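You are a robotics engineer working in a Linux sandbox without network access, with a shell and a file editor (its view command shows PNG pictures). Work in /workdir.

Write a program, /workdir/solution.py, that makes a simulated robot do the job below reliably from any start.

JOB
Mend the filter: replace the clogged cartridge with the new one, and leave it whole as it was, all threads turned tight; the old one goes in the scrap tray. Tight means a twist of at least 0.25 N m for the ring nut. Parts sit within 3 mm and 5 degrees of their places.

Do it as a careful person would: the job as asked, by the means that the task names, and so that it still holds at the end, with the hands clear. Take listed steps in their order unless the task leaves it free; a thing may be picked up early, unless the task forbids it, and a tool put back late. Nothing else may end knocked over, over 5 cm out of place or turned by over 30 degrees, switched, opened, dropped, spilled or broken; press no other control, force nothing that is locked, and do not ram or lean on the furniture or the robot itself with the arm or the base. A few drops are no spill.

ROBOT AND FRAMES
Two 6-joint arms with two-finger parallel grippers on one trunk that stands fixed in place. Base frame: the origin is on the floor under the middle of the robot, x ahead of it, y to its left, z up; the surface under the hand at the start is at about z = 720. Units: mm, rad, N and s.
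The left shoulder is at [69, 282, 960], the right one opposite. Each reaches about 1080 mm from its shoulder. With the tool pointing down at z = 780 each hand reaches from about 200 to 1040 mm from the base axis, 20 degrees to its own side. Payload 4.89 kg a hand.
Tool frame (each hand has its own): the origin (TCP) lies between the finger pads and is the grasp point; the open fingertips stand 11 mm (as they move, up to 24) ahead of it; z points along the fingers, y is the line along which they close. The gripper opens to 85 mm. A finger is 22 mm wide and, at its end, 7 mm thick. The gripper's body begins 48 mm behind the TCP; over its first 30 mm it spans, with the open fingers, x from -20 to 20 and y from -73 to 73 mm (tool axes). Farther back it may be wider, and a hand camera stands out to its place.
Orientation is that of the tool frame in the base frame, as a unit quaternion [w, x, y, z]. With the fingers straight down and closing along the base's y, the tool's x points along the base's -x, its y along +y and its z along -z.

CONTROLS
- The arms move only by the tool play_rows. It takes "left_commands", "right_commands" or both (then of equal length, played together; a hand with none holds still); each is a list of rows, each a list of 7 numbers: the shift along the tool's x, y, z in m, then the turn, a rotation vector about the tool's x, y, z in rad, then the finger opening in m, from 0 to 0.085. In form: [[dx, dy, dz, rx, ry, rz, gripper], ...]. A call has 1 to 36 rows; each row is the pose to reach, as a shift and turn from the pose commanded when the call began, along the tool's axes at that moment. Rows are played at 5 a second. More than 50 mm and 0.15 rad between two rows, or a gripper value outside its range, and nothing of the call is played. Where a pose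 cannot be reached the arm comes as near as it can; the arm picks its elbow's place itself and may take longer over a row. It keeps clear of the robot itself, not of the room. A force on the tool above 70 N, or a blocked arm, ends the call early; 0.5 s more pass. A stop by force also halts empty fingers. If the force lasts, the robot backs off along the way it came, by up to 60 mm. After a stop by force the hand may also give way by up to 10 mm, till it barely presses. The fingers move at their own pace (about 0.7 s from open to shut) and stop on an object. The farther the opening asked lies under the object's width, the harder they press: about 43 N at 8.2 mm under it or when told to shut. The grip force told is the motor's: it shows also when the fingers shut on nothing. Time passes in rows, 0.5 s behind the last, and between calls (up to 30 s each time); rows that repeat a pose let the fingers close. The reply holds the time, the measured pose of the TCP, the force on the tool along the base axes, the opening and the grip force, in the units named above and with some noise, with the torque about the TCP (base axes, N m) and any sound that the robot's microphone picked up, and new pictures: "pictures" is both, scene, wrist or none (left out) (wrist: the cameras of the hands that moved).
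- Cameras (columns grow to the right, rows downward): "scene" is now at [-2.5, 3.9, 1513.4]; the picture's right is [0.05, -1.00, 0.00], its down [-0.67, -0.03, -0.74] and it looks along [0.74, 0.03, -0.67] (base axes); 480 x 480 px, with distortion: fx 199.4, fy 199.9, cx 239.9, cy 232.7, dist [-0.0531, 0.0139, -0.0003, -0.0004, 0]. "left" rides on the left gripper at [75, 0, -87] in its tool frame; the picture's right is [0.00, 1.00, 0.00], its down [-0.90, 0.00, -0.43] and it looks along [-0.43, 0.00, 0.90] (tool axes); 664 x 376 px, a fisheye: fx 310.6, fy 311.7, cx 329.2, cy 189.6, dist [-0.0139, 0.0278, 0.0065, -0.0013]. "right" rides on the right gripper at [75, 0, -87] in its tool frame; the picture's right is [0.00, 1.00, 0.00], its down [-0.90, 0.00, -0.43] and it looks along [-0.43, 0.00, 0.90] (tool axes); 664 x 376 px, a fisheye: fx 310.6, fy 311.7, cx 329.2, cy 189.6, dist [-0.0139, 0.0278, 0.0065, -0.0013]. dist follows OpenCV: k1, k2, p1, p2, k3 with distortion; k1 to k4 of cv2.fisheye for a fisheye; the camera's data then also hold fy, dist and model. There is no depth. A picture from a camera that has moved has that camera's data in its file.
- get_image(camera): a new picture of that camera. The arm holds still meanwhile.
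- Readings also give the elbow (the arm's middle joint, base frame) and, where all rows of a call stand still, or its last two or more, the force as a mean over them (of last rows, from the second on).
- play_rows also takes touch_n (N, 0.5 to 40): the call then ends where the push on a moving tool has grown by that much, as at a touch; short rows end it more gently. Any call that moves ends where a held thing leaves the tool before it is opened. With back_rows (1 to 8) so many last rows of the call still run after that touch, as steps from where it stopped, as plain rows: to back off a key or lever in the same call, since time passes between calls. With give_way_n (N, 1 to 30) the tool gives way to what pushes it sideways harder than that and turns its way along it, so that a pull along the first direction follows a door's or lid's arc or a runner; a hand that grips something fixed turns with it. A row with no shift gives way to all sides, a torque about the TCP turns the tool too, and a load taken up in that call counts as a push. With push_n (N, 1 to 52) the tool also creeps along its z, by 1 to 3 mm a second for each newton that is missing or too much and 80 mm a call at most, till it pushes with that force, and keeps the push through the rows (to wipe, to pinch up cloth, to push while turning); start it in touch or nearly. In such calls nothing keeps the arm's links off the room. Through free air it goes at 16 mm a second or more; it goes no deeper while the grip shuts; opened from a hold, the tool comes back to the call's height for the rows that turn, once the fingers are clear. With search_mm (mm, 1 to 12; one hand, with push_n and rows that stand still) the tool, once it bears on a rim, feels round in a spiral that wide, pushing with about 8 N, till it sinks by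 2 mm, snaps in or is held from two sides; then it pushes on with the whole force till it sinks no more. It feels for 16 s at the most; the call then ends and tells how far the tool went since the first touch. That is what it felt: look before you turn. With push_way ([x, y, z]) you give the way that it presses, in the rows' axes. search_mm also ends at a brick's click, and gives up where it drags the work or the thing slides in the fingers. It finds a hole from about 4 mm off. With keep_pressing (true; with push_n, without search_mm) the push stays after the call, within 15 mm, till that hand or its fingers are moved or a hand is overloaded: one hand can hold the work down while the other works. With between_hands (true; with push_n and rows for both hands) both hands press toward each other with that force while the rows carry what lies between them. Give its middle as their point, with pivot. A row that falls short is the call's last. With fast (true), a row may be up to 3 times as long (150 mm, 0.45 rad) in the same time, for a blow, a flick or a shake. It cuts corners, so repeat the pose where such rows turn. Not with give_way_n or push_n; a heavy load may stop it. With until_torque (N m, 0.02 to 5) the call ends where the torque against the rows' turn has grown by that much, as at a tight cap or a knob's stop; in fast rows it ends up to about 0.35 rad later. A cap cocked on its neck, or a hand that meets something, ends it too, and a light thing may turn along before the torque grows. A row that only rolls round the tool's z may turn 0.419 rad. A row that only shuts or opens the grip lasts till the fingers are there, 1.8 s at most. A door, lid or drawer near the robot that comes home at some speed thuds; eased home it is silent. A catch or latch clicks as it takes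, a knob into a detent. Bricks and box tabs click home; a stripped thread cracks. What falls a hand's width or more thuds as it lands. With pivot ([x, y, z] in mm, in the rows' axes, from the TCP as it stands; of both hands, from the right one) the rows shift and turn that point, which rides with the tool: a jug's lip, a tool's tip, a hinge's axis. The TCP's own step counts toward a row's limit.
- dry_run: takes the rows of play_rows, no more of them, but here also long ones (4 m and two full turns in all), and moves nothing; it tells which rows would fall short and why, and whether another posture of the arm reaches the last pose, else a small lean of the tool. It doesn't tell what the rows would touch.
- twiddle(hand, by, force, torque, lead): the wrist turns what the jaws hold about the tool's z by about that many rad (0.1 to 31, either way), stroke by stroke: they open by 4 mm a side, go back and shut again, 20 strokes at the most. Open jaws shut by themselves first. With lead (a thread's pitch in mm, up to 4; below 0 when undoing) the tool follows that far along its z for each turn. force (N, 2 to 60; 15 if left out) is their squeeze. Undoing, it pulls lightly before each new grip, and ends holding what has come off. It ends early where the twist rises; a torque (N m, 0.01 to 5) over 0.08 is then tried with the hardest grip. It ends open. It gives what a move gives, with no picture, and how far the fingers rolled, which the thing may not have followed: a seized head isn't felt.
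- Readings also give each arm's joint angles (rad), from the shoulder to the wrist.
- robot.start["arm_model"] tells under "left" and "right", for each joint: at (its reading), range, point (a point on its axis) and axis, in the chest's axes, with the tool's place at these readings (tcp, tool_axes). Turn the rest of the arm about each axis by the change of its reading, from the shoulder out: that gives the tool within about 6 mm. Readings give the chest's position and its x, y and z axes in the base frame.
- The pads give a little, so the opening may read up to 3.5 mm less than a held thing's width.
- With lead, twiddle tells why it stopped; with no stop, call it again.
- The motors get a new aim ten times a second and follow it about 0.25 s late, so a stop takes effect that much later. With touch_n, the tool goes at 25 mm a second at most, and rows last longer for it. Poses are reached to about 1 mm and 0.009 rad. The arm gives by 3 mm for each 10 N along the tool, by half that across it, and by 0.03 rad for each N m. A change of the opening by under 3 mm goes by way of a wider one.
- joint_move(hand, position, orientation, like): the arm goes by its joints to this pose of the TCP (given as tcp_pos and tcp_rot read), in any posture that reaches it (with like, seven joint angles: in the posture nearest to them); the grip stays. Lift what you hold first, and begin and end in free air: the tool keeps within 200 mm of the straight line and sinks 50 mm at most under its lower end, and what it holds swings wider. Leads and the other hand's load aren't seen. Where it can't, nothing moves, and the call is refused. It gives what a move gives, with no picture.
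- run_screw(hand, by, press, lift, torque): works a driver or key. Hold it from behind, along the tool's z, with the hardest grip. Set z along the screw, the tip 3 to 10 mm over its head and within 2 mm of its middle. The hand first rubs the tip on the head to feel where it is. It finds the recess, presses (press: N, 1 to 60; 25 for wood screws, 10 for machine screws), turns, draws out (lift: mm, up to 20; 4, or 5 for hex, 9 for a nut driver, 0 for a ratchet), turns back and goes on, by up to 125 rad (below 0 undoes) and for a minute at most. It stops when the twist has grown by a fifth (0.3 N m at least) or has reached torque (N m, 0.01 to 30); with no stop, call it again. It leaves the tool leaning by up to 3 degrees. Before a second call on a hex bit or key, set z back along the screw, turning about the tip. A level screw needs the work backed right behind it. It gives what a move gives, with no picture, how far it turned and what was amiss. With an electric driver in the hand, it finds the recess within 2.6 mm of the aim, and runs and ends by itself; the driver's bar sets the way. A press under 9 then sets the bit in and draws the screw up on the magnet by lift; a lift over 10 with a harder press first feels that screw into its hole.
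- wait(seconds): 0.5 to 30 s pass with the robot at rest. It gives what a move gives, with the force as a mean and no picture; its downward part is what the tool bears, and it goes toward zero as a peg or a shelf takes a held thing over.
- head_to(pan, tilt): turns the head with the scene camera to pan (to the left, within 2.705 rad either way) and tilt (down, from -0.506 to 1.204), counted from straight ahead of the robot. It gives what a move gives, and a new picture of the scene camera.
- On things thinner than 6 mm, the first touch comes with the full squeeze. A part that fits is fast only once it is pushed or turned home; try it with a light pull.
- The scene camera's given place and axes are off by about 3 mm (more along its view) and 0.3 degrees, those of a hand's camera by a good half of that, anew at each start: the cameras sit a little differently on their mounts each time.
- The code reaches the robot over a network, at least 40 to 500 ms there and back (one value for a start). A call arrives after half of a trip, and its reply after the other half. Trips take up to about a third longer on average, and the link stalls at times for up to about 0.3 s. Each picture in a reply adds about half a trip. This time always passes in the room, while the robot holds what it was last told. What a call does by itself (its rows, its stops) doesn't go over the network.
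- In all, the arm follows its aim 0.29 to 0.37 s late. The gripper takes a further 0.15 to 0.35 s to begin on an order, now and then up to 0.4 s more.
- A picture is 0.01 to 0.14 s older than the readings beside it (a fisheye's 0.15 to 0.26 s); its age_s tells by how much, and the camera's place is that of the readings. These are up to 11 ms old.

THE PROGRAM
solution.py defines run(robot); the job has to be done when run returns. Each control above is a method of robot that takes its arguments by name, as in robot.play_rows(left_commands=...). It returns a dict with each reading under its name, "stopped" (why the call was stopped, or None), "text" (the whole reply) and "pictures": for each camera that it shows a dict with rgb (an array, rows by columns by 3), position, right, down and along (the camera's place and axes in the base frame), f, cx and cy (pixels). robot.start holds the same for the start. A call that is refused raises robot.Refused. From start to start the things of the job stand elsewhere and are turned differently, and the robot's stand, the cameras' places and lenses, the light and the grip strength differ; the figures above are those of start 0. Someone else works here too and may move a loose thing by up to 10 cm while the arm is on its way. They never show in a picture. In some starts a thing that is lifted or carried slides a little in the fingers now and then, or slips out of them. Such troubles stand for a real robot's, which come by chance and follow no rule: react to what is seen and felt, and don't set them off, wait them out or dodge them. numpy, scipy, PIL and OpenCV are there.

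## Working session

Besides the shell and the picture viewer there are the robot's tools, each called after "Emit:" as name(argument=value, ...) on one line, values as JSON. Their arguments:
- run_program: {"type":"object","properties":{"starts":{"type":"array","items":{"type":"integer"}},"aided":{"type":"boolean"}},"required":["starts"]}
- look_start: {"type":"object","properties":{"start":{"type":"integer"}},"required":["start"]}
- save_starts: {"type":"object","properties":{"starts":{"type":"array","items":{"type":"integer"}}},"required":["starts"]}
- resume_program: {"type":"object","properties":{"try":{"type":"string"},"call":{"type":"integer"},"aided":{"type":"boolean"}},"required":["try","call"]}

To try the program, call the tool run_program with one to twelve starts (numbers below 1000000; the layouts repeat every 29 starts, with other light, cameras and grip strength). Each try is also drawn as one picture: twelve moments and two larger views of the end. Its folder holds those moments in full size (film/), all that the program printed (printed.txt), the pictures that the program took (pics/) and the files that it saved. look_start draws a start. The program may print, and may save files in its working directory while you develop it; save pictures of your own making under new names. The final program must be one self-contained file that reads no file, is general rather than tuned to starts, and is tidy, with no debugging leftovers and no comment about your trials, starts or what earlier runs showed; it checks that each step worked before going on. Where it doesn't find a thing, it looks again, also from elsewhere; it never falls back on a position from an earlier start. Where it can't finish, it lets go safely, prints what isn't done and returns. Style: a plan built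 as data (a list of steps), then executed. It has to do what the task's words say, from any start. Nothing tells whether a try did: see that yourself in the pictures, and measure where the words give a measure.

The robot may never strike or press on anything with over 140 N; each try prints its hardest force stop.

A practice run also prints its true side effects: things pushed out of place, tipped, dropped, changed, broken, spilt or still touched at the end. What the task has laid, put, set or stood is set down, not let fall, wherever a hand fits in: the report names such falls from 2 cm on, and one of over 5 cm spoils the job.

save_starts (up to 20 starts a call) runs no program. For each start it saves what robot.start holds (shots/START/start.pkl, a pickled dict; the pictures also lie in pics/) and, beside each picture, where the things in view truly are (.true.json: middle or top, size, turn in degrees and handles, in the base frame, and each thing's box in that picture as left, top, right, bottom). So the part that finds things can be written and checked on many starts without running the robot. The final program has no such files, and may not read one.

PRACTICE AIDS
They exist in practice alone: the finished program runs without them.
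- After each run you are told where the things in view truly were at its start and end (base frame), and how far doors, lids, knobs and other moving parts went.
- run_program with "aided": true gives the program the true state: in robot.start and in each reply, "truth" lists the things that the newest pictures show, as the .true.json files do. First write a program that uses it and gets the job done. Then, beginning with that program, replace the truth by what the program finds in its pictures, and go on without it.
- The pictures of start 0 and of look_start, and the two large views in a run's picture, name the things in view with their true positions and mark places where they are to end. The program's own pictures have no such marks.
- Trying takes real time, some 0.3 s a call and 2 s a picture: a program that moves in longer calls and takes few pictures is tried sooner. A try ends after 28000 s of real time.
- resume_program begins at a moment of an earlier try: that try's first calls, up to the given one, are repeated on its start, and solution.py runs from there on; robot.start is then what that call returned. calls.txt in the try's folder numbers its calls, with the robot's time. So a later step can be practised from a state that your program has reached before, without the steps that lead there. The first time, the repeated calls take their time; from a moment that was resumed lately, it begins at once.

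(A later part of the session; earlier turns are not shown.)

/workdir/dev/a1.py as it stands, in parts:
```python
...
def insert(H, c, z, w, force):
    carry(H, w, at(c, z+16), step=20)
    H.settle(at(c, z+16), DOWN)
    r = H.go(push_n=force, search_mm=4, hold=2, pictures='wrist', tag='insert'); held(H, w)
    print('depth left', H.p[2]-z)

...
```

Emit:
run_program(starts=[67,79,80,75,78,77,73,69,82,84,85,96], aided=true)

```text
start 67: the program ran to its end; ended at 26 s after 12 calls; force stops 0; side effects: none; picture: runs/013_start67/film.png
truly, at the start (base frame, mm): filter dome middle [632.0, 35.0, 812.0], turned -90.0 degrees; new cartridge middle [461.0, 273.0, 734.0], turned 149.0 degrees; ring nut middle [632.0, 35.0, 769.0], turned -90.0 degrees; scrap tray top [557.0, -245.0, 724.0], turned -90.0 degrees; scrap tray middle [557.0, -245.0, 735.0], turned -90.0 degrees; cartridge rack middle [537.0, 315.0, 732.0], turned -121.0 degrees; brass stem middle [532.0, -450.0, 759.0], turned -90.0 degrees; air coupling middle [582.0, -450.0, 757.0], turned -90.0 degrees; brass stem middle [482.0, -450.0, 759.0], turned -90.0 degrees; filter leaflet middle [823.0, 43.0, 853.0], turned -97.0 degrees; brass stem middle [432.0, -450.0, 759.0], turned -90.0 degrees
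truly, at the end (base frame, mm): filter dome middle [632.0, 35.0, 812.0], turned -90.0 degrees; new cartridge middle [461.0, 273.0, 734.0], turned 149.0 degrees; ring nut middle [632.0, 35.0, 769.0], turned -90.0 degrees; scrap tray top [557.0, -245.0, 724.0], turned -90.0 degrees; cartridge rack middle [537.0, 315.0, 732.0], turned -121.0 degrees; brass stem middle [482.0, -450.0, 759.0], turned -90.0 degrees; scrap tray middle [557.0, -245.0, 735.0], turned -90.0 degrees; brass stem middle [432.0, -450.0, 759.0], turned -90.0 degrees; brass stem middle [532.0, -450.0, 759.0], turned -90.0 degrees; air coupling middle [582.0, -450.0, 757.0], turned -90.0 degrees; brass stem middle [482.0, -500.0, 759.0], turned -90.0 degrees; brass stem middle [432.0, -500.0, 759.0], turned -90.0 degrees; yellow lead plug middle [494.0, 569.0, 727.0], turned -146.0 degrees; black hose plug middle [444.0, 569.0, 727.0], turned -146.0 degrees; brass stem middle [532.0, -500.0, 759.0], turned -90.0 degrees; stem rack middle [507.0, -475.0, 733.0], turned -90.0 degrees

start 79: the program ran to its end; ended at 25 s after 12 calls; force stops 0; side effects: none; picture: runs/013_start79/film.png
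truly, at the start (base frame, mm): filter dome middle [632.0, 35.0, 812.0], turned -90.0 degrees; new cartridge middle [692.0, 281.0, 734.0], turned 25.0 degrees; ring nut middle [632.0, 35.0, 769.0], turned -90.0 degrees; scrap tray top [557.0, -245.0, 724.0], turned -90.0 degrees; cartridge rack middle [612.0, 344.0, 732.0], turned -57.0 degrees; scrap tray middle [557.0, -245.0, 735.0], turned -90.0 degrees; air coupling middle [582.0, -450.0, 757.0], turned -90.0 degrees; brass stem middle [532.0, -450.0, 759.0], turned -90.0 degrees; brass stem middle [482.0, -450.0, 759.0], turned -90.0 degrees; exhaust silencer middle [582.0, -500.0, 758.0], turned -90.0 degrees; filter leaflet middle [813.0, 84.0, 853.0], turned -91.0 degrees; brass stem middle [432.0, -450.0, 759.0], turned -90.0 degrees; brass stem middle [532.0, -500.0, 759.0], turned -90.0 degrees
truly, at the end (base frame, mm): filter dome middle [632.0, 35.0, 812.0], turned -90.0 degrees; new cartridge middle [692.0, 281.0, 734.0], turned 25.0 degrees; ring nut middle [632.0, 35.0, 769.0], turned -90.0 degrees; scrap tray top [557.0, -245.0, 724.0], turned -90.0 degrees; cartridge rack middle [612.0, 344.0, 732.0], turned -57.0 degrees; filter leaflet middle [813.0, 84.0, 853.0], turned -91.0 degrees; scrap tray middle [557.0, -245.0, 735.0], turned -90.0 degrees; brass stem middle [482.0, -450.0, 759.0], turned -90.0 degrees; brass stem middle [432.0, -450.0, 759.0], turned -90.0 degrees; brass stem middle [532.0, -450.0, 759.0], turned -90.0 degrees; air coupling middle [582.0, -450.0, 757.0], turned -90.0 degrees; brass stem middle [482.0, -500.0, 759.0], turned -90.0 degrees; brass stem middle [432.0, -500.0, 759.0], turned -90.0 degrees; brass stem middle [532.0, -500.0, 759.0], turned -90.0 degrees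; stem rack middle [507.0, -475.0, 733.0], turned -90.0 degrees; exhaust silencer middle [582.0, -500.0, 758.0], turned -90.0 degrees

start 80: the program ran to its end; ended at 29 s after 12 calls; force stops 0; side effects: none; picture: runs/013_start80/film.png
truly, at the start (base frame, mm): filter dome middle [632.0, 85.0, 812.0], turned -90.0 degrees; new cartridge middle [669.0, 225.0, 734.0], turned -114.0 degrees; ring nut middle [632.0, 85.0, 769.0], turned -90.0 degrees; scrap tray top [557.0, -195.0, 724.0], turned -90.0 degrees; scrap tray middle [557.0, -195.0, 735.0], turned -90.0 degrees; brass stem middle [532.0, -400.0, 759.0], turned -90.0 degrees; air coupling middle [582.0, -400.0, 757.0], turned -90.0 degrees; brass stem middle [482.0, -400.0, 759.0], turned -90.0 degrees; cartridge rack middle [567.0, 279.0, 732.0], turned -117.0 degrees; brass stem middle [432.0, -400.0, 759.0], turned -90.0 degrees; exhaust silencer middle [582.0, -450.0, 758.0], turned -90.0 degrees; brass stem middle [532.0, -450.0, 759.0], turned -90.0 degrees; brass stem middle [482.0, -450.0, 759.0], turned -90.0 degrees; stem rack middle [507.0, -425.0, 733.0], turned -90.0 degrees; brass stem middle [432.0, -450.0, 759.0], turned -90.0 degrees
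truly, at the end (base frame, mm): filter dome middle [632.0, 85.0, 812.0], turned -90.0 degrees; new cartridge middle [669.0, 225.0, 734.0], turned -114.0 degrees; ring nut middle [632.0, 85.0, 769.0], turned -90.0 degrees; scrap tray top [557.0, -195.0, 724.0], turned -90.0 degrees; cartridge rack middle [567.0, 279.0, 732.0], turned -117.0 degrees; filter leaflet middle [799.0, 121.0, 853.0], turned -94.0 degrees; brass stem middle [482.0, -400.0, 759.0], turned -90.0 degrees; brass stem middle [432.0, -400.0, 759.0], turned -90.0 degrees; brass stem middle [532.0, -400.0, 759.0], turned -90.0 degrees; air coupling middle [582.0, -400.0, 757.0], turned -90.0 degrees; brass stem middle [482.0, -450.0, 759.0], turned -90.0 degrees; brass stem middle [432.0, -450.0, 759.0], turned -90.0 degrees; brass stem middle [532.0, -450.0, 759.0], turned -90.0 degrees; stem rack middle [507.0, -425.0, 733.0], turned -90.0 degrees; exhaust silencer middle [582.0, -450.0, 758.0], turned -90.0 degrees; scrap tray middle [557.0, -195.0, 735.0], turned -90.0 degrees

start 75: the program ran to its end; ended at 23 s after 11 calls; force stops 0; side effects: none; picture: runs/013_start75/film.png
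truly, at the start (base frame, mm): filter dome middle [632.0, 35.0, 812.0], turned -90.0 degrees; new cartridge middle [616.0, 103.0, 762.0], turned 4.0 degrees; ring nut middle [632.0, 35.0, 769.0], turned -90.0 degrees; scrap tray top [557.0, -245.0, 724.0], turned -90.0 degrees; scrap tray middle [557.0, -245.0, 735.0], turned -90.0 degrees; cartridge rack middle [567.0, 305.0, 732.0], turned -90.0 degrees; brass stem middle [532.0, -450.0, 759.0], turned -90.0 degrees; air coupling middle [582.0, -450.0, 757.0], turned -90.0 degrees; brass stem middle [482.0, -450.0, 759.0], turned -90.0 degrees; brass stem middle [432.0, -450.0, 759.0], turned -90.0 degrees; exhaust silencer middle [582.0, -500.0, 758.0], turned -90.0 degrees; brass stem middle [532.0, -500.0, 759.0], turned -90.0 degrees; brass stem middle [482.0, -500.0, 759.0], turned -90.0 degrees; stem rack middle [507.0, -475.0, 733.0], turned -90.0 degrees
truly, at the end (base frame, mm): filter dome middle [632.0, 35.0, 812.0], turned -90.0 degrees; new cartridge middle [616.0, 103.0, 762.0], turned 4.0 degrees; ring nut middle [632.0, 35.0, 769.0], turned -90.0 degrees; scrap tray top [557.0, -245.0, 724.0], turned -90.0 degrees; filter leaflet middle [827.0, 78.0, 853.0], turned -91.0 degrees; scrap tray middle [557.0, -245.0, 735.0], turned -90.0 degrees; brass stem middle [482.0, -450.0, 759.0], turned -90.0 degrees; brass stem middle [432.0, -450.0, 759.0], turned -90.0 degrees; brass stem middle [532.0, -450.0, 759.0], turned -90.0 degrees; air coupling middle [582.0, -450.0, 757.0], turned -90.0 degrees; cartridge rack middle [567.0, 305.0, 732.0], turned -90.0 degrees; brass stem middle [482.0, -500.0, 759.0], turned -90.0 degrees; brass stem middle [432.0, -500.0, 759.0], turned -90.0 degrees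; brass stem middle [532.0, -500.0, 759.0], turned -90.0 degrees; stem rack middle [507.0, -475.0, 733.0], turned -90.0 degrees; exhaust silencer middle [582.0, -500.0, 758.0], turned -90.0 degrees

start 78: the program ran to its end; ended at 21 s after 11 calls; force stops 0; side effects: none; picture: runs/013_start78/film.png
truly, at the start (base frame, mm): filter dome middle [632.0, 35.0, 812.0], turned -90.0 degrees; new cartridge middle [635.0, 119.0, 754.0], turned 162.0 degrees; ring nut middle [632.0, 35.0, 769.0], turned -90.0 degrees; scrap tray top [557.0, -245.0, 724.0], turned -90.0 degrees; cartridge rack middle [567.0, 305.0, 732.0], turned -90.0 degrees; scrap tray middle [557.0, -245.0, 735.0], turned -90.0 degrees; air coupling middle [582.0, -450.0, 757.0], turned -90.0 degrees; brass stem middle [532.0, -450.0, 759.0], turned -90.0 degrees; brass stem middle [482.0, -450.0, 759.0], turned -90.0 degrees; exhaust silencer middle [582.0, -500.0, 758.0], turned -90.0 degrees; brass stem middle [432.0, -450.0, 759.0], turned -90.0 degrees; brass stem middle [532.0, -500.0, 759.0], turned -90.0 degrees; brass stem middle [482.0, -500.0, 759.0], turned -90.0 degrees; filter leaflet middle [843.0, 53.0, 853.0], turned -99.0 degrees; brass stem middle [432.0, -500.0, 759.0], turned -90.0 degrees; stem rack middle [507.0, -475.0, 733.0], turned -90.0 degrees
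truly, at the end (base frame, mm): filter dome middle [632.0, 35.0, 812.0], turned -90.0 degrees; new cartridge middle [635.0, 119.0, 754.0], turned 162.0 degrees; ring nut middle [632.0, 35.0, 769.0], turned -90.0 degrees; scrap tray top [557.0, -245.0, 724.0], turned -90.0 degrees; filter leaflet middle [843.0, 53.0, 853.0], turned -99.0 degrees; scrap tray middle [557.0, -245.0, 735.0], turned -90.0 degrees; brass stem middle [482.0, -450.0, 759.0], turned -90.0 degrees; brass stem middle [532.0, -450.0, 759.0], turned -90.0 degrees; brass stem middle [432.0, -450.0, 759.0], turned -90.0 degrees; cartridge rack middle [567.0, 305.0, 732.0], turned -90.0 degrees; air coupling middle [582.0, -450.0, 757.0], turned -90.0 degrees; brass stem middle [482.0, -500.0, 759.0], turned -90.0 degrees; brass stem middle [532.0, -500.0, 759.0], turned -90.0 degrees; brass stem middle [432.0, -500.0, 759.0], turned -90.0 degrees; stem rack middle [507.0, -475.0, 733.0], turned -90.0 degrees; exhaust silencer middle [582.0, -500.0, 758.0], turned -90.0 degrees

start 77: the program ran to its end; ended at 27 s after 12 calls; force stops 0; side effects: none; picture: runs/013_start77/film.png
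truly, at the start (base frame, mm): filter dome middle [632.0, -15.0, 812.0], turned -90.0 degrees; new cartridge middle [683.0, 94.0, 754.0], turned -98.0 degrees; ring nut middle [632.0, -15.0, 769.0], turned -90.0 degrees; scrap tray top [557.0, -295.0, 724.0], turned -90.0 degrees; air coupling middle [582.0, -500.0, 757.0], turned -90.0 degrees; scrap tray middle [557.0, -295.0, 735.0], turned -90.0 degrees; brass stem middle [532.0, -500.0, 759.0], turned -90.0 degrees; exhaust silencer middle [582.0, -550.0, 758.0], turned -90.0 degrees; cartridge rack middle [567.0, 255.0, 732.0], turned -90.0 degrees; brass stem middle [482.0, -500.0, 759.0], turned -90.0 degrees; brass stem middle [532.0, -550.0, 759.0], turned -90.0 degrees; brass stem middle [432.0, -500.0, 759.0], turned -90.0 degrees; brass stem middle [482.0, -550.0, 759.0], turned -90.0 degrees; stem rack middle [507.0, -525.0, 733.0], turned -90.0 degrees; filter leaflet middle [829.0, 54.0, 853.0], turned -86.0 degrees; brass stem middle [432.0, -550.0, 759.0], turned -90.0 degrees
truly, at the end (base frame, mm): filter dome middle [632.0, -15.0, 812.0], turned -90.0 degrees; new cartridge middle [683.0, 94.0, 754.0], turned -98.0 degrees; ring nut middle [632.0, -15.0, 769.0], turned -90.0 degrees; scrap tray top [557.0, -295.0, 724.0], turned -90.0 degrees; filter leaflet middle [829.0, 54.0, 853.0], turned -86.0 degrees; cartridge rack middle [567.0, 255.0, 732.0], turned -90.0 degrees; scrap tray middle [557.0, -295.0, 735.0], turned -90.0 degrees; brass stem middle [482.0, -500.0, 759.0], turned -90.0 degrees; brass stem middle [432.0, -500.0, 759.0], turned -90.0 degrees; brass stem middle [532.0, -500.0, 759.0], turned -90.0 degrees; air coupling middle [582.0, -500.0, 757.0], turned -90.0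 degrees; brass stem middle [482.0, -550.0, 759.0], turned -90.0 degrees; brass stem middle [432.0, -550.0, 759.0], turned -90.0 degrees; brass stem middle [532.0, -550.0, 759.0], turned -90.0 degrees; stem rack middle [507.0, -525.0, 733.0], turned -90.0 degrees; exhaust silencer middle [582.0, -550.0, 758.0], turned -90.0 degrees

start 73: the program ran to its end; ended at 26 s after 12 calls; force stops 0; side effects: none; picture: runs/013_start73/film.png
truly, at the start (base frame, mm): filter dome middle [632.0, 35.0, 812.0], turned -90.0 degrees; new cartridge middle [697.0, 169.0, 754.0], turned 23.0 degrees; ring nut middle [632.0, 35.0, 769.0], turned -90.0 degrees; scrap tray top [557.0, -245.0, 724.0], turned -90.0 degrees; air coupling middle [582.0, -450.0, 757.0], turned -90.0 degrees; scrap tray middle [557.0, -245.0, 735.0], turned -90.0 degrees; brass stem middle [532.0, -450.0, 759.0], turned -90.0 degrees; brass stem middle [482.0, -450.0, 759.0], turned -90.0 degrees; exhaust silencer middle [582.0, -500.0, 758.0], turned -90.0 degrees; brass stem middle [532.0, -500.0, 759.0], turned -90.0 degrees; brass stem middle [432.0, -450.0, 759.0], turned -90.0 degrees; brass stem middle [482.0, -500.0, 759.0], turned -90.0 degrees; stem rack middle [507.0, -475.0, 733.0], turned -90.0 degrees; cartridge rack middle [567.0, 305.0, 732.0], turned -90.0 degrees; brass stem middle [432.0, -500.0, 759.0], turned -90.0 degrees
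truly, at the end (base frame, mm): filter dome middle [632.0, 35.0, 812.0], turned -90.0 degrees; new cartridge middle [697.0, 169.0, 754.0], turned 23.0 degrees; ring nut middle [632.0, 35.0, 769.0], turned -90.0 degrees; scrap tray top [557.0, -245.0, 724.0], turned -90.0 degrees; filter leaflet middle [870.0, 100.0, 853.0], turned -88.0 degrees; cartridge rack middle [567.0, 305.0, 732.0], turned -90.0 degrees; brass stem middle [482.0, -450.0, 759.0], turned -90.0 degrees; scrap tray middle [557.0, -245.0, 735.0], turned -90.0 degrees; brass stem middle [532.0, -450.0, 759.0], turned -90.0 degrees; brass stem middle [432.0, -450.0, 759.0], turned -90.0 degrees; air coupling middle [582.0, -450.0, 757.0], turned -90.0 degrees; brass stem middle [482.0, -500.0, 759.0], turned -90.0 degrees; brass stem middle [532.0, -500.0, 759.0], turned -90.0 degrees; brass stem middle [432.0, -500.0, 759.0], turned -90.0 degrees; stem rack middle [507.0, -475.0, 733.0], turned -90.0 degrees; exhaust silencer middle [582.0, -500.0, 758.0], turned -90.0 degrees

start 69: the program ran to its end; ended at 25 s after 12 calls; force stops 0; side effects: none; picture: runs/013_start69/film.png
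truly, at the start (base frame, mm): filter dome middle [632.0, 35.0, 812.0], turned -90.0 degrees; new cartridge middle [580.0, 139.0, 754.0], turned -177.0 degrees; ring nut middle [632.0, 35.0, 769.0], turned -90.0 degrees; scrap tray top [557.0, -245.0, 724.0], turned -90.0 degrees; cartridge rack middle [567.0, 305.0, 732.0], turned -90.0 degrees; scrap tray middle [557.0, -245.0, 735.0], turned -90.0 degrees; brass stem middle [532.0, -450.0, 759.0], turned -90.0 degrees; air coupling middle [582.0, -450.0, 757.0], turned -90.0 degrees; brass stem middle [482.0, -450.0, 759.0], turned -90.0 degrees; brass stem middle [432.0, -450.0, 759.0], turned -90.0 degrees; exhaust silencer middle [582.0, -500.0, 758.0], turned -90.0 degrees; brass stem middle [532.0, -500.0, 759.0], turned -90.0 degrees; brass stem middle [482.0, -500.0, 759.0], turned -90.0 degrees; brass stem middle [432.0, -500.0, 759.0], turned -90.0 degrees; stem rack middle [507.0, -475.0, 733.0], turned -90.0 degrees; filter leaflet middle [815.0, -3.0, 853.0], turned -97.0 degrees
truly, at the end (base frame, mm): filter dome middle [632.0, 35.0, 812.0], turned -90.0 degrees; new cartridge middle [580.0, 139.0, 754.0], turned -177.0 degrees; ring nut middle [632.0, 35.0, 769.0], turned -90.0 degrees; scrap tray top [557.0, -245.0, 724.0], turned -90.0 degrees; cartridge rack middle [567.0, 305.0, 732.0], turned -90.0 degrees; filter leaflet middle [815.0, -3.0, 853.0], turned -97.0 degrees; brass stem middle [482.0, -450.0, 759.0], turned -90.0 degrees; scrap tray middle [557.0, -245.0, 735.0], turned -90.0 degrees; brass stem middle [432.0, -450.0, 759.0], turned -90.0 degrees; brass stem middle [532.0, -450.0, 759.0], turned -90.0 degrees; air coupling middle [582.0, -450.0, 757.0], turned -90.0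 degrees; brass stem middle [482.0, -500.0, 759.0], turned -90.0 degrees; brass stem middle [432.0, -500.0, 759.0], turned -90.0 degrees; brass stem middle [532.0, -500.0, 759.0], turned -90.0 degrees; stem rack middle [507.0, -475.0, 733.0], turned -90.0 degrees; exhaust silencer middle [582.0, -500.0, 758.0], turned -90.0 degrees

start 82: the program ran to its end; ended at 24 s after 12 calls; force stops 0; side effects: none; picture: runs/013_start82/film.png
truly, at the start (base frame, mm): filter dome middle [632.0, 35.0, 812.0], turned -90.0 degrees; new cartridge middle [548.0, 318.0, 754.0], turned -7.0 degrees; ring nut middle [632.0, 35.0, 769.0], turned -90.0 degrees; scrap tray top [557.0, -245.0, 724.0], turned -90.0 degrees; scrap tray middle [557.0, -245.0, 735.0], turned -90.0 degrees; cartridge rack middle [622.0, 263.0, 732.0], turned -97.0 degrees; filter leaflet middle [839.0, 129.0, 853.0], turned -86.0 degrees; brass stem middle [532.0, -450.0, 759.0], turned -90.0 degrees; brass stem middle [482.0, -450.0, 759.0], turned -90.0 degrees; air coupling middle [582.0, -450.0, 757.0], turned -90.0 degrees; brass stem middle [432.0, -450.0, 759.0], turned -90.0 degrees
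truly, at the end (base frame, mm): filter dome middle [632.0, 35.0, 812.0], turned -90.0 degrees; new cartridge middle [548.0, 318.0, 754.0], turned -7.0 degrees; ring nut middle [632.0, 35.0, 769.0], turned -90.0 degrees; scrap tray top [557.0, -245.0, 724.0], turned -90.0 degrees; cartridge rack middle [622.0, 263.0, 732.0], turned -97.0 degrees; brass stem middle [482.0, -450.0, 759.0], turned -90.0 degrees; scrap tray middle [557.0, -245.0, 735.0], turned -90.0 degrees; brass stem middle [432.0, -450.0, 759.0], turned -90.0 degrees; brass stem middle [532.0, -450.0, 759.0], turned -90.0 degrees; yellow lead plug middle [494.0, 569.0, 727.0], turned -146.0 degrees; air coupling middle [582.0, -450.0, 757.0], turned -90.0 degrees; black hose plug middle [444.0, 569.0, 727.0], turned -146.0 degrees; brass stem middle [482.0, -500.0, 759.0], turned -90.0 degrees; brass stem middle [432.0, -500.0, 759.0], turned -90.0 degrees; brass stem middle [532.0, -500.0, 759.0], turned -90.0 degrees; stem rack middle [507.0, -475.0, 733.0], turned -90.0 degrees

start 84: the program ran to its end; ended at 23 s after 12 calls; force stops 0; side effects: none; picture: runs/013_start84/film.png
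truly, at the start (base frame, mm): filter dome middle [632.0, 35.0, 812.0], turned -90.0 degrees; new cartridge middle [667.0, 240.0, 754.0], turned 56.0 degrees; ring nut middle [632.0, 35.0, 769.0], turned -90.0 degrees; scrap tray top [557.0, -245.0, 724.0], turned -90.0 degrees; cartridge rack middle [596.0, 268.0, 732.0], turned -68.0 degrees; scrap tray middle [557.0, -245.0, 735.0], turned -90.0 degrees; filter leaflet middle [835.0, 119.0, 853.0], turned -89.0 degrees
truly, at the end (base frame, mm): filter dome middle [632.0, 35.0, 812.0], turned -90.0 degrees; new cartridge middle [667.0, 240.0, 754.0], turned 56.0 degrees; ring nut middle [632.0, 35.0, 769.0], turned -90.0 degrees; scrap tray top [557.0, -245.0, 724.0], turned -90.0 degrees; cartridge rack middle [596.0, 268.0, 732.0], turned -68.0 degrees; filter leaflet middle [835.0, 119.0, 853.0], turned -89.0 degrees; brass stem middle [482.0, -450.0, 759.0], turned -90.0 degrees; scrap tray middle [557.0, -245.0, 735.0], turned -90.0 degrees; brass stem middle [432.0, -450.0, 759.0], turned -90.0 degrees; brass stem middle [532.0, -450.0, 759.0], turned -90.0 degrees; air coupling middle [582.0, -450.0, 757.0], turned -90.0 degrees; brass stem middle [482.0, -500.0, 759.0], turned -90.0 degrees; brass stem middle [432.0, -500.0, 759.0], turned -90.0 degrees; brass stem middle [532.0, -500.0, 759.0], turned -90.0 degrees; stem rack middle [507.0, -475.0, 733.0], turned -90.0 degrees; exhaust silencer middle [582.0, -500.0, 758.0], turned -90.0 degrees

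start 85: the program ran to its end; ended at 26 s after 12 calls; force stops 0; side effects: none; picture: runs/013_start85/film.png
truly, at the start (base frame, mm): filter dome middle [632.0, 35.0, 812.0], turned -90.0 degrees; new cartridge middle [525.0, 323.0, 754.0], turned 134.0 degrees; ring nut middle [632.0, 35.0, 769.0], turned -90.0 degrees; scrap tray top [557.0, -245.0, 724.0], turned -90.0 degrees; scrap tray middle [557.0, -245.0, 735.0], turned -90.0 degrees; air coupling middle [582.0, -450.0, 757.0], turned -90.0 degrees; brass stem middle [532.0, -450.0, 759.0], turned -90.0 degrees; brass stem middle [482.0, -450.0, 759.0], turned -90.0 degrees; exhaust silencer middle [582.0, -500.0, 758.0], turned -90.0 degrees; brass stem middle [432.0, -450.0, 759.0], turned -90.0 degrees; brass stem middle [532.0, -500.0, 759.0], turned -90.0 degrees; cartridge rack middle [594.0, 364.0, 732.0], turned -61.0 degrees; brass stem middle [482.0, -500.0, 759.0], turned -90.0 degrees; stem rack middle [507.0, -475.0, 733.0], turned -90.0 degrees; brass stem middle [432.0, -500.0, 759.0], turned -90.0 degrees
truly, at the end (base frame, mm): filter dome middle [632.0, 35.0, 812.0], turned -90.0 degrees; new cartridge middle [525.0, 323.0, 754.0], turned 134.0 degrees; ring nut middle [632.0, 35.0, 769.0], turned -90.0 degrees; scrap tray top [557.0, -245.0, 724.0], turned -90.0 degrees; cartridge rack middle [594.0, 364.0, 732.0], turned -61.0 degrees; brass stem middle [482.0, -450.0, 759.0], turned -90.0 degrees; scrap tray middle [557.0, -245.0, 735.0], turned -90.0 degrees; yellow lead plug middle [494.0, 569.0, 727.0], turned -146.0 degrees; brass stem middle [432.0, -450.0, 759.0], turned -90.0 degrees; brass stem middle [532.0, -450.0, 759.0], turned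 -90.0 degrees; black hose plug middle [444.0, 569.0, 727.0], turned -146.0 degrees; air coupling middle [582.0, -450.0, 757.0], turned -90.0 degrees; brass stem middle [482.0, -500.0, 759.0], turned -90.0 degrees; blue hose plug middle [394.0, 569.0, 727.0], turned -146.0 degrees; brass stem middle [432.0, -500.0, 759.0], turned -90.0 degrees; brass stem middle [532.0, -500.0, 759.0], turned -90.0 degrees

start 96: the program ran to its end; ended at 28 s after 12 calls; force stops 0; side effects: none; picture: runs/013_start96/film.png
truly, at the start (base frame, mm): filter dome middle [632.0, 35.0, 812.0], turned -90.0 degrees; new cartridge middle [461.0, 273.0, 734.0], turned 149.0 degrees; ring nut middle [632.0, 35.0, 769.0], turned -90.0 degrees; scrap tray top [557.0, -245.0, 724.0], turned -90.0 degrees; cartridge rack middle [537.0, 315.0, 732.0], turned -121.0 degrees; scrap tray middle [557.0, -245.0, 735.0], turned -90.0 degrees; air coupling middle [582.0, -450.0, 757.0], turned -90.0 degrees; brass stem middle [532.0, -450.0, 759.0], turned -90.0 degrees; brass stem middle [482.0, -450.0, 759.0], turned -90.0 degrees; yellow lead plug middle [494.0, 569.0, 727.0], turned -146.0 degrees; exhaust silencer middle [582.0, -500.0, 758.0], turned -90.0 degrees; black hose plug middle [444.0, 569.0, 727.0], turned -146.0 degrees; brass stem middle [532.0, -500.0, 759.0], turned -90.0 degrees; brass stem middle [432.0, -450.0, 759.0], turned -90.0 degrees; brass stem middle [482.0, -500.0, 759.0], turned -90.0 degrees; blue hose plug middle [394.0, 569.0, 727.0], turned -146.0 degrees
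truly, at the end (base frame, mm): filter dome middle [632.0, 35.0, 812.0], turned -90.0 degrees; new cartridge middle [461.0, 273.0, 734.0], turned 149.0 degrees; ring nut middle [632.0, 35.0, 769.0], turned -90.0 degrees; scrap tray top [557.0, -245.0, 724.0], turned -90.0 degrees; cartridge rack middle [537.0, 315.0, 732.0], turned -121.0 degrees; scrap tray middle [557.0, -245.0, 735.0], turned -90.0 degrees; brass stem middle [482.0, -450.0, 759.0], turned -90.0 degrees; brass stem middle [432.0, -450.0, 759.0], turned -90.0 degrees; brass stem middle [532.0, -450.0, 759.0], turned -90.0 degrees; air coupling middle [582.0, -450.0, 757.0], turned -90.0 degrees; brass stem middle [482.0, -500.0, 759.0], turned -90.0 degrees; black hose plug middle [444.0, 569.0, 727.0], turned -146.0 degrees; yellow lead plug middle [494.0, 569.0, 727.0], turned -146.0 degrees; brass stem middle [432.0, -500.0, 759.0], turned -90.0 degrees; brass stem middle [532.0, -500.0, 759.0], turned -90.0 degrees; stem rack middle [507.0, -475.0, 733.0], turned -90.0 degrees
```

```bash
cd /workdir && cat > dev/ds.py <<'E'
import pickle,glob,numpy as np
def load(pat):
    out={}
    for f in sorted(glob.glob(f'/workdir/runs/{pat}/data.pkl')):
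        D=pickle.load(open(f,'rb'))
        T={}
        for d in D:
            for t in d['truth'] or []:
                if 'centre' in t: T[t['name']]=t
            d['T']=dict(T)
        for d in D[::-1]:
            for k,v in T.items(): d['T'].setdefault(k,v)
            T=d['T']
        out[f.split('/')[-2]]=D
    return out
def cart_pose(t):
    c=np.array(t['centre'],float)
    if t['tilt']>45:
        y=np.radians(t['yaw']); return c,np.array([np.sin(y),-np.cos(y),0])
    return c,np.array([0,0,1.])
E
cat > dev/v0.py <<'E'
import cv2,numpy as np
class View:
    def __init__(s,pic):
        s.rgb=pic['rgb']; s.origin=np.array(pic['position'],float)
        s.axes=np.array([pic['right'],pic['down'],pic['along']],float)
        s.f=np.array([pic['f'],pic.get('fy',pic['f'])]); s.c=np.array([pic['cx'],pic['cy']]); s.k=pic['dist']; s.fish=pic.get('model')=='fisheye'
    def project(s,P):
        q=(np.asarray(P,float)-s.origin)@s.axes.T
        r=np.hypot(q[...,0],q[...,1])+1e-9; k=s.k
        if s.fish:
            t=np.arctan2(r,q[...,2]); t2=t*t; d=t*(1+t2*(k[0]+t2*(k[1]+t2*(k[2]+t2*k[3]))))
        else:
            t=r/np.maximum(q[...,2],1e-6); t2=t*t; d=t*(1+t2*(k[0]+t2*k[1]))
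        return q[...,:2]*(d/r)[...,None]*s.f+s.c
E
cat > dev/t1.py <<'E'
import sys; sys.path.insert(0,'dev')
from ds import *; from v0 import *
R=load('013*')
tiles=[]
for n,D in R.items():
    d=[d for d in D if d['tag']=='look'][0]
    v=View(d['pic']); c,a=cart_pose(d['T']['new cartridge'])
    L=np.log(cv2.GaussianBlur(v.rgb,(0,0),1).astype(np.float32)+8)
    u=L[...,0]-L[...,2]; w=L[...,1]-(L[...,0]+L[...,2])/2; l=L.mean(2)
    top=slice(0,230)
    mu=np.median(u[top,80:-80]); mw=np.median(w[top,80:-80]); ml=np.median(l[top,80:-80])
    def s(P):
        x,y=np.round(v.project(P)).astype(int); return np.round([np.median(z[y-3:y+4,x-3:x+4])-m for z,m in ((u,mu),(w,mw),(l,ml))],2)
    print(n,'table',np.round([mu,mw,ml],2),'cap',s(c+a*34),'body',s(c-a*10), 'sd',np.round([np.percentile(u[top,80:-80]-mu,[25,75])],3))
    x,y=np.round(v.project(c)).astype(int)
    sl=(slice(max(y-70,0),max(y-70,0)+140),slice(x-100,x+100))
    t=np.concatenate([v.rgb[sl],np.repeat(np.clip(128-(u[sl]-mu)*600,0,255).astype(np.uint8)[...,None],3,2)],1)
    tiles.append(t)
cv2.imwrite('m.png',np.concatenate([np.concatenate(tiles[i:i+4],1) for i in range(0,12,4)],0)[...,::-1])
E
python3 dev/t1.py
```

```text
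013_start67 table [0.18 0.05 5.03] cap [-0.13 -0.04 -0.19] body [-0.15 -0.02 -0.31] sd [[-0.008  0.007]]
013_start69 table [0.19 0.06 4.87] cap [-0.19 -0.03  0.19] body [-0.1  -0.02 -0.39] sd [[-0.016  0.011]]
013_start73 table [0.33 0.05 4.93] cap [-0.19 -0.03  0.23] body [-0.1  -0.02 -0.19] sd [[-0.016  0.014]]
013_start75 table [0.23 0.04 4.96] cap [-0.18 -0.03  0.18] body [-0.11 -0.01 -0.21] sd [[-0.015  0.012]]
013_start77 table [0.31 0.03 5.  ] cap [-0.19 -0.03  0.2 ] body [-0.12 -0.02 -0.39] sd [[-0.077  0.014]]
013_start78 table [0.12 0.02 4.95] cap [-0.18 -0.02  0.14] body [-0.09 -0.01 -0.48] sd [[-0.017  0.012]]
013_start79 table [0.26 0.03 4.93] cap [-0.15 -0.02 -0.22] body [-0.14 -0.02 -0.13] sd [[-0.033  0.017]]
013_start80 table [0.2  0.03 4.89] cap [-0.15 -0.02 -0.13] body [-0.14 -0.02 -0.25] sd [[-0.127  0.018]]
013_start82 table [0.26 0.02 5.15] cap [-0.17 -0.03  0.08] body [-0.08 -0.01 -0.4 ] sd [[-0.008  0.008]]
013_start84 table [0.29 0.04 4.91] cap [-0.19 -0.03  0.17] body [-0.1  -0.02 -0.41] sd [[-0.02   0.013]]
013_start85 table [0.18 0.02 4.99] cap [-0.17 -0.02  0.05] body [-0.09 -0.01 -0.63] sd [[-0.01   0.008]]
013_start96 table [0.19 0.06 5.02] cap [-0.12 -0.03 -0.4 ] body [-0.14 -0.02 -0.4 ] sd [[-0.01   0.009]]
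```

View /workdir/m.png

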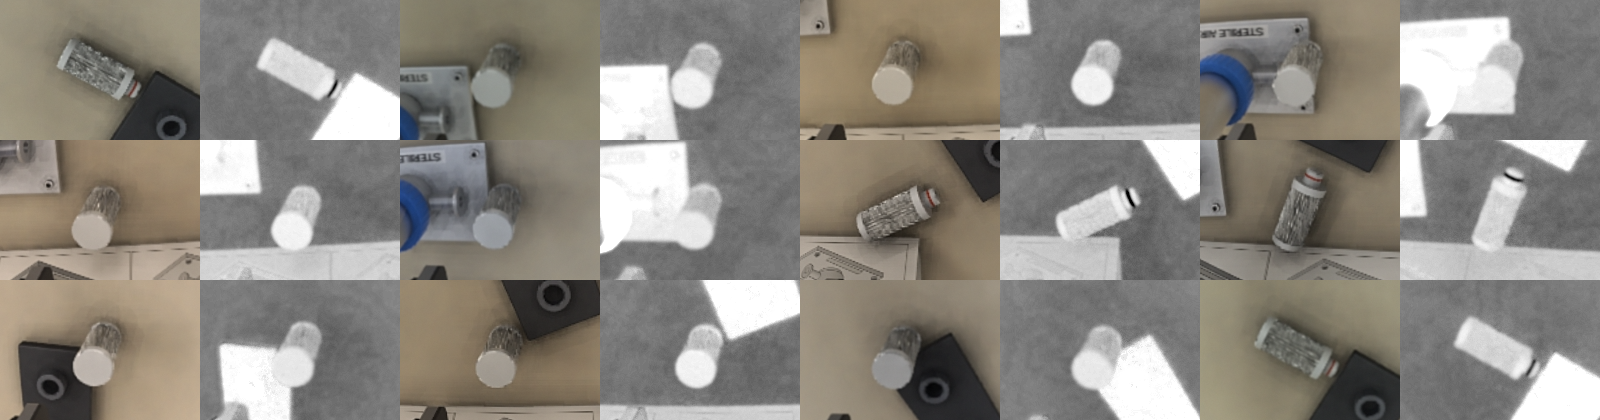

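```bash
cd /workdir && cat > dev/vis.py <<'E'
from itertools import product
from typing import Callable, NamedTuple
import cv2
import numpy as np

TABLE = 720.0
UP = np.array([0.0, 0.0, 1.0])

def unit(v):
    return v / (np.linalg.norm(v, axis=-1, keepdims=True) + 1e-9)

def ramp(value, zero, one):
    return np.clip((value - zero) / (one - zero), 0.0, 1.0)

def is_blue(c):
    return ramp(c[..., 0], -0.5, -1.0)

def is_red(c):
    return ramp(c[..., 1], 0.3, 0.6)

def is_grey(c):
    return ramp(c[..., 0], -0.03, -0.07) * ramp(c[..., 0], -0.30, -0.22) * ramp(c[..., 2], -1.2, -0.9)

def is_brown(c):
    return ramp(c[..., 0], 0.05, 0.15) * ramp(c[..., 1], 0.6, 0.4) * ramp(c[..., 2], -0.4, -0.7)

def is_table(c):
    return (np.abs(c[..., 0]) < 0.07) & (np.abs(c[..., 2]) < 0.7)

def any_edge(inner, outer):
    return np.tanh(np.linalg.norm((inner - outer) / [0.10, 0.3, 0.35], axis=-1))

def blue_edge(inner, outer):
    return 2 * (is_blue(inner) - is_blue(outer))

class View:
    def __init__(self, picture):
        self.eye = np.array(picture["position"], float)
        self.axes = np.array([picture[k] for k in ("right", "down", "along")], float)
        self.focal = np.array([picture["f"], picture.get("fy", picture["f"])])
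        self.middle = np.array([picture["cx"], picture["cy"]])
        self.bend = np.array([1.0, *picture["dist"][:4]])
        r, g, b = cv2.split(np.log(cv2.GaussianBlur(picture["rgb"].astype(np.float32), (0, 0), 0.8) + 8))
        colours = cv2.merge([r - b, r - g, (r + g + b) / 3])
        self.rows, self.columns = r.shape
        upper = colours[: self.rows // 2, self.columns // 6 : -self.columns // 6].reshape(-1, 3)
        counts, bins = np.histogram(upper[:, 0], np.arange(-0.5, 1.0, 0.02))
        commonest = bins[np.convolve(counts, np.ones(3), "same").argmax()] + 0.01
        self.colours = colours - np.median(upper[np.abs(upper[:, 0] - commonest) < 0.05], axis=0)

    def project(self, points):
        q = (points - self.eye) @ self.axes.T
        off = np.hypot(q[..., 0], q[..., 1]) + 1e-9
        angle = np.arctan2(off, q[..., 2])
        radius = angle * np.polyval(self.bend[::-1], angle**2)
        return q[..., :2] * (radius / off)[..., None] * self.focal + self.middle

    def shows(self, points):
        u, v = np.moveaxis(self.project(points), -1, 0)
        return (np.abs(u / self.columns - 0.5) < 0.42) & (v > 5) & (v < 0.62 * self.rows)

    def sample(self, points):
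        pixels = self.project(points).astype(np.float32)
        parts = np.array_split(pixels, len(pixels) // 30000 + 1)
        return np.concatenate([cv2.remap(self.colours, p, None, cv2.INTER_LINEAR, borderValue=(0, 0, -3)) for p in parts])

class Shape(NamedTuple):
    name: str
    radius: float
    length: float
    skin: Callable
    edge: Callable

NUT = Shape("ring nut", 28.0, 19.0, is_blue, blue_edge)
NEW = Shape("new cartridge", 14.0, 57.0, is_grey, any_edge)
OLD = Shape("old cartridge", 14.0, 57.0, is_brown, any_edge)

def axis_of(pose):
    yaw, pitch = pose[..., 3], pose[..., 4]
    return np.stack([np.cos(pitch) * np.cos(yaw), np.cos(pitch) * np.sin(yaw), np.sin(pitch)], -1)

def rim(angles, end):
    return [([np.cos(a), np.sin(a), end], [-np.sin(a), np.cos(a), 0]) for a in angles]

OUTLINE, TANGENTS = np.array(
    rim(np.linspace(0, 2 * np.pi, 16, endpoint=False), 1)
    + rim(np.linspace(1.1 * np.pi, 1.9 * np.pi, 7), -1)
    + [([s, 0, h], [0, 0, s]) for s in (-1, 1) for h in np.linspace(-0.85, 0.85, 6)]
).transpose(1, 0, 2)
SKIN = np.array([[np.sin(a), -np.cos(a), h] for a in (-0.7, 0, 0.7) for h in (-0.6, -0.2, 0.2, 0.6)])

def likeness(shape, poses, view, reach):
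    centres, axes = poses[:, :3], axis_of(poses)
    sight = centres - view.eye
    axes = np.where((axes * sight).sum(1, keepdims=True) > 0, -axes, axes)
    side = unit(np.cross(sight, axes))
    frames = np.stack([side * shape.radius, np.cross(axes, side) * shape.radius, axes * shape.length / 2], 1)
    score = shape.skin(view.sample(centres[:, None] + SKIN @ frames)).mean(1)
    keep = score > 0.4
    score[~keep] = 0
    if keep.any():
        points = centres[keep, None] + OUTLINE @ frames[keep]
        outward = reach * unit(np.cross(points - view.eye, TANGENTS @ frames[keep]))
        score[keep] *= shape.edge(view.sample(points - outward), view.sample(points + outward)).mean(1)
    return score

def refine(shape, pose, views, free=(1,1,1)):
    turn = 0.0 if pose[4] > 1.5 else 0.04
    steps = np.unique(np.array(list(product((-1, 0, 1), repeat=5))) * [*free, turn, turn], axis=0)
    for size, reach in ((3, 2.5), (2, 2), (2, 2), (1, 1.5), (1, 1.2), (0.5, 1.2), (0.5, 1.2), (0.25, 1.2)):
        poses = pose + size * steps
        scores = np.mean([likeness(shape, poses, v, reach) for v in views], axis=0)
        pose = poses[scores.argmax()]
    return scores.max(), pose

def grid(middle, half, step):
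    x, y = np.meshgrid(*(np.arange(m - h, m + h + 1, step) for m, h in zip(middle, half)))
    return np.stack([x, y], -1)

def search(shape, views, middle, half, rests):
    places = grid(middle, half, 4).reshape(-1, 2)
    found = []
    for rest in rests:
        poses = np.hstack([places, np.tile(rest, (len(places), 1))])
        poses = poses[np.all([v.shows(poses[:, :3]) for v in views], axis=0)]
        if len(poses):
            scores = np.mean([likeness(shape, poses, v, 3) for v in views], axis=0)
            found.append((scores.max(), poses[scores.argmax()]))
    found.sort(key=lambda f: -f[0])
    return found
E
cat > dev/t2.py <<'E'
import sys,time; sys.path.insert(0,'dev')
from ds import *; from vis import *
R=load('013*')
np.set_printoptions(precision=2,suppress=True,linewidth=200)
ST=[(TABLE+40.5+h,0,np.pi/2) for h in (0,8,16)]
LY=[(TABLE+14,a,0) for a in np.arange(12)*np.pi/12]
for n,D in R.items():
    ds=[d for d in D if d['tag']=='look']; V=[View(d['pic']) for d in ds]
    c,a=cart_pose(ds[0]['T']['new cartridge']); c=c+6*a
    t=time.time()
    F=search(NEW,V,c[:2]+[7,-5],(50,50),ST+LY)
    G=sorted([refine(NEW,p,V) for s,p in F[:4]],key=lambda f:-f[0])
    s,p=G[0]
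    other=[g[0] for g in G if abs(g[1][4]-p[4])>.8]
    q=p.copy(); q[2]=c[2]; s2,q=refine(NEW,q,V,(1,1,0))
    print(n,'coarse %.2f fine %.2f'%(F[0][0],s),'err',p[:3]-c,'ang %.1f'%np.degrees(np.arccos(abs(axis_of(p)@a))),'other',np.array(other[:1]),'fixz',q[:2]-c[:2],'%.2fs'%(time.time()-t), end=' ')
    print('len',[ '%.2f'%refine(NEW._replace(length=L),p,V)[0] for L in (54,56,58,60)],'r',[ '%.2f'%refine(NEW._replace(radius=L),p,V)[0] for L in (13.5,14,14.5)])
for n,D in R.items():
    ds=[d for d in D if d['tag']=='filter']; V=[View(d['pic']) for d in ds]
    c=np.array([*ds[0]['T']['ring nut']['centre'][:2],769.5])
    F=search(NUT,V,c[:2]+[7,-5],(50,50),[(769.5,0,np.pi/2)])
    s,p=refine(NUT,F[0][1],V); s2,q=refine(NUT,F[0][1],V,(1,1,0))
    print(n,'coarse %.2f fine %.2f'%(F[0][0],s),'err',p[:3]-c,'fixz',q[:2]-c[:2],'r',[ '%.2f'%refine(NUT._replace(radius=L),p,V)[0] for L in (27,28,29)])
E
python3 dev/t2.py
```

```text
013_start67 coarse 0.87 fine 0.80 err [-6.25 -9.5   2.75] ang 5.3 other [0.42] fixz [-5.  -8.5] 0.22s len ['0.75', '0.80', '0.80', '0.78'] r ['0.82', '0.81', '0.77']
013_start69 coarse 0.85 fine 0.80 err [-0.5  -0.75 -0.5 ] ang 0.0 other [0.45] fixz [-0.75 -0.75] 0.13s len ['0.80', '0.80', '0.80', '0.79'] r ['0.78', '0.80', '0.79']
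013_start73 coarse 0.92 fine 0.85 err [-3.5  -0.25 -0.25] ang 0.0 other [0.3] fixz [-3.5  -0.25] 0.12s len ['0.84', '0.85', '0.85', '0.85'] r ['0.82', '0.85', '0.85']
013_start75 coarse 0.80 fine 0.68 err [-1.5  0.  -3.5] ang 0.0 other [0.68] fixz [-2.75  0.  ] 0.19s len ['0.68', '0.68', '0.68', '0.67'] r ['0.67', '0.68', '0.66']
013_start77 coarse 0.87 fine 0.81 err [ 1.5  -0.75 -1.75] ang 0.0 other [0.47] fixz [ 0.75 -0.75] 0.15s len ['0.81', '0.81', '0.81', '0.80'] r ['0.79', '0.81', '0.80']
013_start78 coarse 0.85 fine 0.75 err [-0.25  0.25 -0.25] ang 0.0 other [0.59] fixz [-0.25  0.25] 0.16s len ['0.75', '0.75', '0.75', '0.74'] r ['0.73', '0.75', '0.75']
013_start79 coarse 0.85 fine 0.83 err [0.25 0.5  0.75] ang 2.3 other [] fixz [0.25 0.5 ] 0.24s len ['0.77', '0.80', '0.84', '0.84'] r ['0.85', '0.83', '0.80']
013_start80 coarse 0.78 fine 0.81 err [ 8.5  -4.5  -3.25] ang 1.9 other [0.46] fixz [ 7.5 -4.5] 0.19s len ['0.80', '0.80', '0.81', '0.79'] r ['0.83', '0.81', '0.78']
013_start82 coarse 0.91 fine 0.84 err [-1.5  0.  -1.5] ang 0.0 other [0.33] fixz [-2.  0.] 0.11s len ['0.83', '0.84', '0.84', '0.83'] r ['0.80', '0.84', '0.83']
013_start84 coarse 0.93 fine 0.88 err [ 1.    0.5  -5.25] ang 0.0 other [0.36] fixz [-0.75  0.25] 0.12s len ['0.87', '0.88', '0.87', '0.87'] r ['0.85', '0.88', '0.87']
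013_start85 coarse 0.92 fine 0.84 err [ 1.25 -0.75 -1.25] ang 0.0 other [0.37] fixz [ 0.75 -0.5 ] 0.13s len ['0.84', '0.84', '0.84', '0.83'] r ['0.82', '0.84', '0.84']
013_start96 coarse 0.85 fine 0.78 err [ -5.  -10.5  -0.5] ang 7.7 other [0.42] fixz [ -5.25 -10.5 ] 0.20s len ['0.75', '0.76', '0.79', '0.79'] r ['0.80', '0.78', '0.75']
013_start67 coarse 1.30 fine 0.92 err [0.25 1.   2.75] fixz [0.75 1.  ] r ['1.12', '0.92', '0.62']
013_start69 coarse 1.13 fine 0.84 err [ 2.   -2.5   0.75] fixz [ 2.25 -2.5 ] r ['1.05', '0.84', '0.57']
013_start73 coarse 1.35 fine 1.04 err [ 1.    1.   -0.75] fixz [0.75 1.  ] r ['1.10', '1.04', '0.70']
013_start75 coarse 0.93 fine 0.85 err [-0.25 -1.    5.  ] fixz [ 0.5 -1. ] r ['1.08', '0.85', '0.59']
013_start77 coarse 1.27 fine 0.84 err [ 2.    1.5  -3.25] fixz [1.5  1.25] r ['1.07', '0.84', '0.55']
013_start78 coarse 1.22 fine 0.94 err [ 3.5  -0.25  0.25] fixz [ 3.5  -0.25] r ['1.07', '0.94', '0.63']
013_start79 coarse 1.02 fine 0.89 err [ 1.75 -0.25  0.75] fixz [ 2.   -0.25] r ['1.12', '0.90', '0.60']
013_start80 coarse 0.93 fine 0.97 err [-1.5  -1.    5.75] fixz [-0.5 -1. ] r ['1.08', '0.97', '0.66']
013_start82 coarse 1.23 fine 0.96 err [2.5  1.25 1.  ] fixz [2.5  1.25] r ['1.11', '0.96', '0.62']
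013_start84 coarse 1.24 fine 0.95 err [-0.25  0.    0.75] fixz [-0.25  0.  ] r ['1.06', '0.95', '0.62']
013_start85 coarse 1.27 fine 0.89 err [3.  1.  2.5] fixz [3.5 1. ] r ['1.07', '0.89', '0.60']
013_start96 coarse 1.31 fine 0.98 err [0.25 0.5  2.  ] fixz [0.75 0.5 ] r ['1.08', '0.98', '0.67']
```

```bash
cd /workdir && cat > dev/draw.py <<'E'
import cv2,numpy as np
def draw(M,shape,pose,view,rgb,col=(0,255,0)):
    c=pose[:3]; a=M.axis_of(pose); s=c-view.eye
    if a@s>0: a=-a
    side=M.unit(np.cross(s,a)); F=np.stack([side*shape.radius,np.cross(a,side)*shape.radius,a*shape.length/2])
    for u,v in view.project(c+M.OUTLINE@F): cv2.circle(rgb,(int(u*4),int(v*4)),4,col,-1,cv2.LINE_AA,2)
    return rgb
E
cat > dev/t3.py <<'E'
import sys,time; sys.path.insert(0,'dev')
from ds import *; from vis import *; import vis; from draw import *
R=load('013*')
np.set_printoptions(precision=2,suppress=True,linewidth=200)
ST=[(TABLE+40.5+h,0,np.pi/2) for h in (0,8,16)]
LY=[(TABLE+14,a,0) for a in np.arange(12)*np.pi/12]
ims=[]
for n in ('013_start75','013_start78','013_start96'):
    D=R[n]
    ds=[d for d in D if d['tag']=='look']; V=[View(d['pic']) for d in ds]
    c,a=cart_pose(ds[0]['T']['new cartridge']); c=c+6*a
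    F=search(NEW,V,c[:2]+[7,-5],(50,50),ST+LY)
    G=sorted([refine(NEW,p,V) for s,p in F[:4]],key=lambda f:-f[0])
    print(n,G)
    row=[]
    for d,v in zip(ds,V):
        im=d['pic']['rgb'].copy()
        for k,(s,p) in enumerate(G[::-1]): draw(vis,NEW,p,v,im,(0,255,0) if k==3 else (255,0,0))
        row.append(im[60:260,130:530])
    ims.append(np.concatenate(row,1))
cv2.imwrite('m.png',cv2.resize(np.concatenate(ims,0)[...,::-1],None,fx=1.7,fy=1.7,interpolation=cv2.INTER_CUBIC))
for r in (26,26.5,27,27.5):
  for L in (16,19):
    S=NUT._replace(radius=r,length=L); E=[]
    for n,D in R.items():
        ds=[d for d in D if d['tag']=='filter']; V=[View(d['pic']) for d in ds]
        c=np.array([*ds[0]['T']['ring nut']['centre'][:2],769.5])
        s,p=refine(S,np.array([*c,0,np.pi/2]),V); E.append([s,*(p[:3]-c)])
    print(r,L,np.mean(E,0),np.std(E,0))
E
python3 dev/t3.py
```

```text
013_start75 [(np.float32(0.68099785), array([614.5 , 103.  , 764.5 ,   0.  ,   1.57])), (np.float32(0.68099785), array([614.5 , 103.  , 764.5 ,   0.  ,   1.57])), (np.float32(0.6799103), array([649.25,  80.  , 739.25,   1.5 ,  -0.09])), (np.float32(0.66864634), array([650.5 ,  79.75, 737.25,   1.5 ,  -0.11]))]
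013_start78 [(np.float32(0.7492576), array([634.75, 119.25, 759.75,   0.  ,   1.57])), (np.float32(0.7492576), array([634.75, 119.25, 759.75,   0.  ,   1.57])), (np.float32(0.6668042), array([632.5 , 119.25, 766.25,   0.  ,   1.57])), (np.float32(0.5854645), array([599.25,  75.5 , 734.25,   1.57,   0.13]))]
013_start96 [(np.float32(0.78193164), array([459.09, 267.64, 733.5 ,   1.07,   0.13])), (np.float32(0.7819017), array([459.09, 267.64, 733.25,   1.07,   0.13])), (np.float32(0.7533469), array([456.84, 266.89, 738.25,   0.98,  -0.17])), (np.float32(0.42466617), array([463.59, 285.14, 772.75,   0.  ,   1.57]))]
26 16 [ 0.83 -1.98  0.02  4.96] [0.04 1.43 1.24 2.25]
26 19 [ 0.83 -1.79  0.    5.46] [0.04 1.43 1.21 2.45]
26.5 16 [ 1.01 -1.08  0.04  3.52] [0.05 1.46 1.16 2.4 ]
26.5 19 [ 0.99 -1.02  0.04  4.46] [0.04 1.44 1.21 2.67]
27 16 [ 1.14 -0.38  0.1   2.27] [0.03 1.44 1.1  2.24]
27 19 [ 1.09 -0.31  0.1   3.29] [0.02 1.48 1.1  2.53]
27.5 16 [1.13 0.38 0.08 0.96] [0.05 1.39 1.11 1.8 ]
27.5 19 [1.06 0.46 0.08 1.98] [0.04 1.48 1.11 2.18]
```

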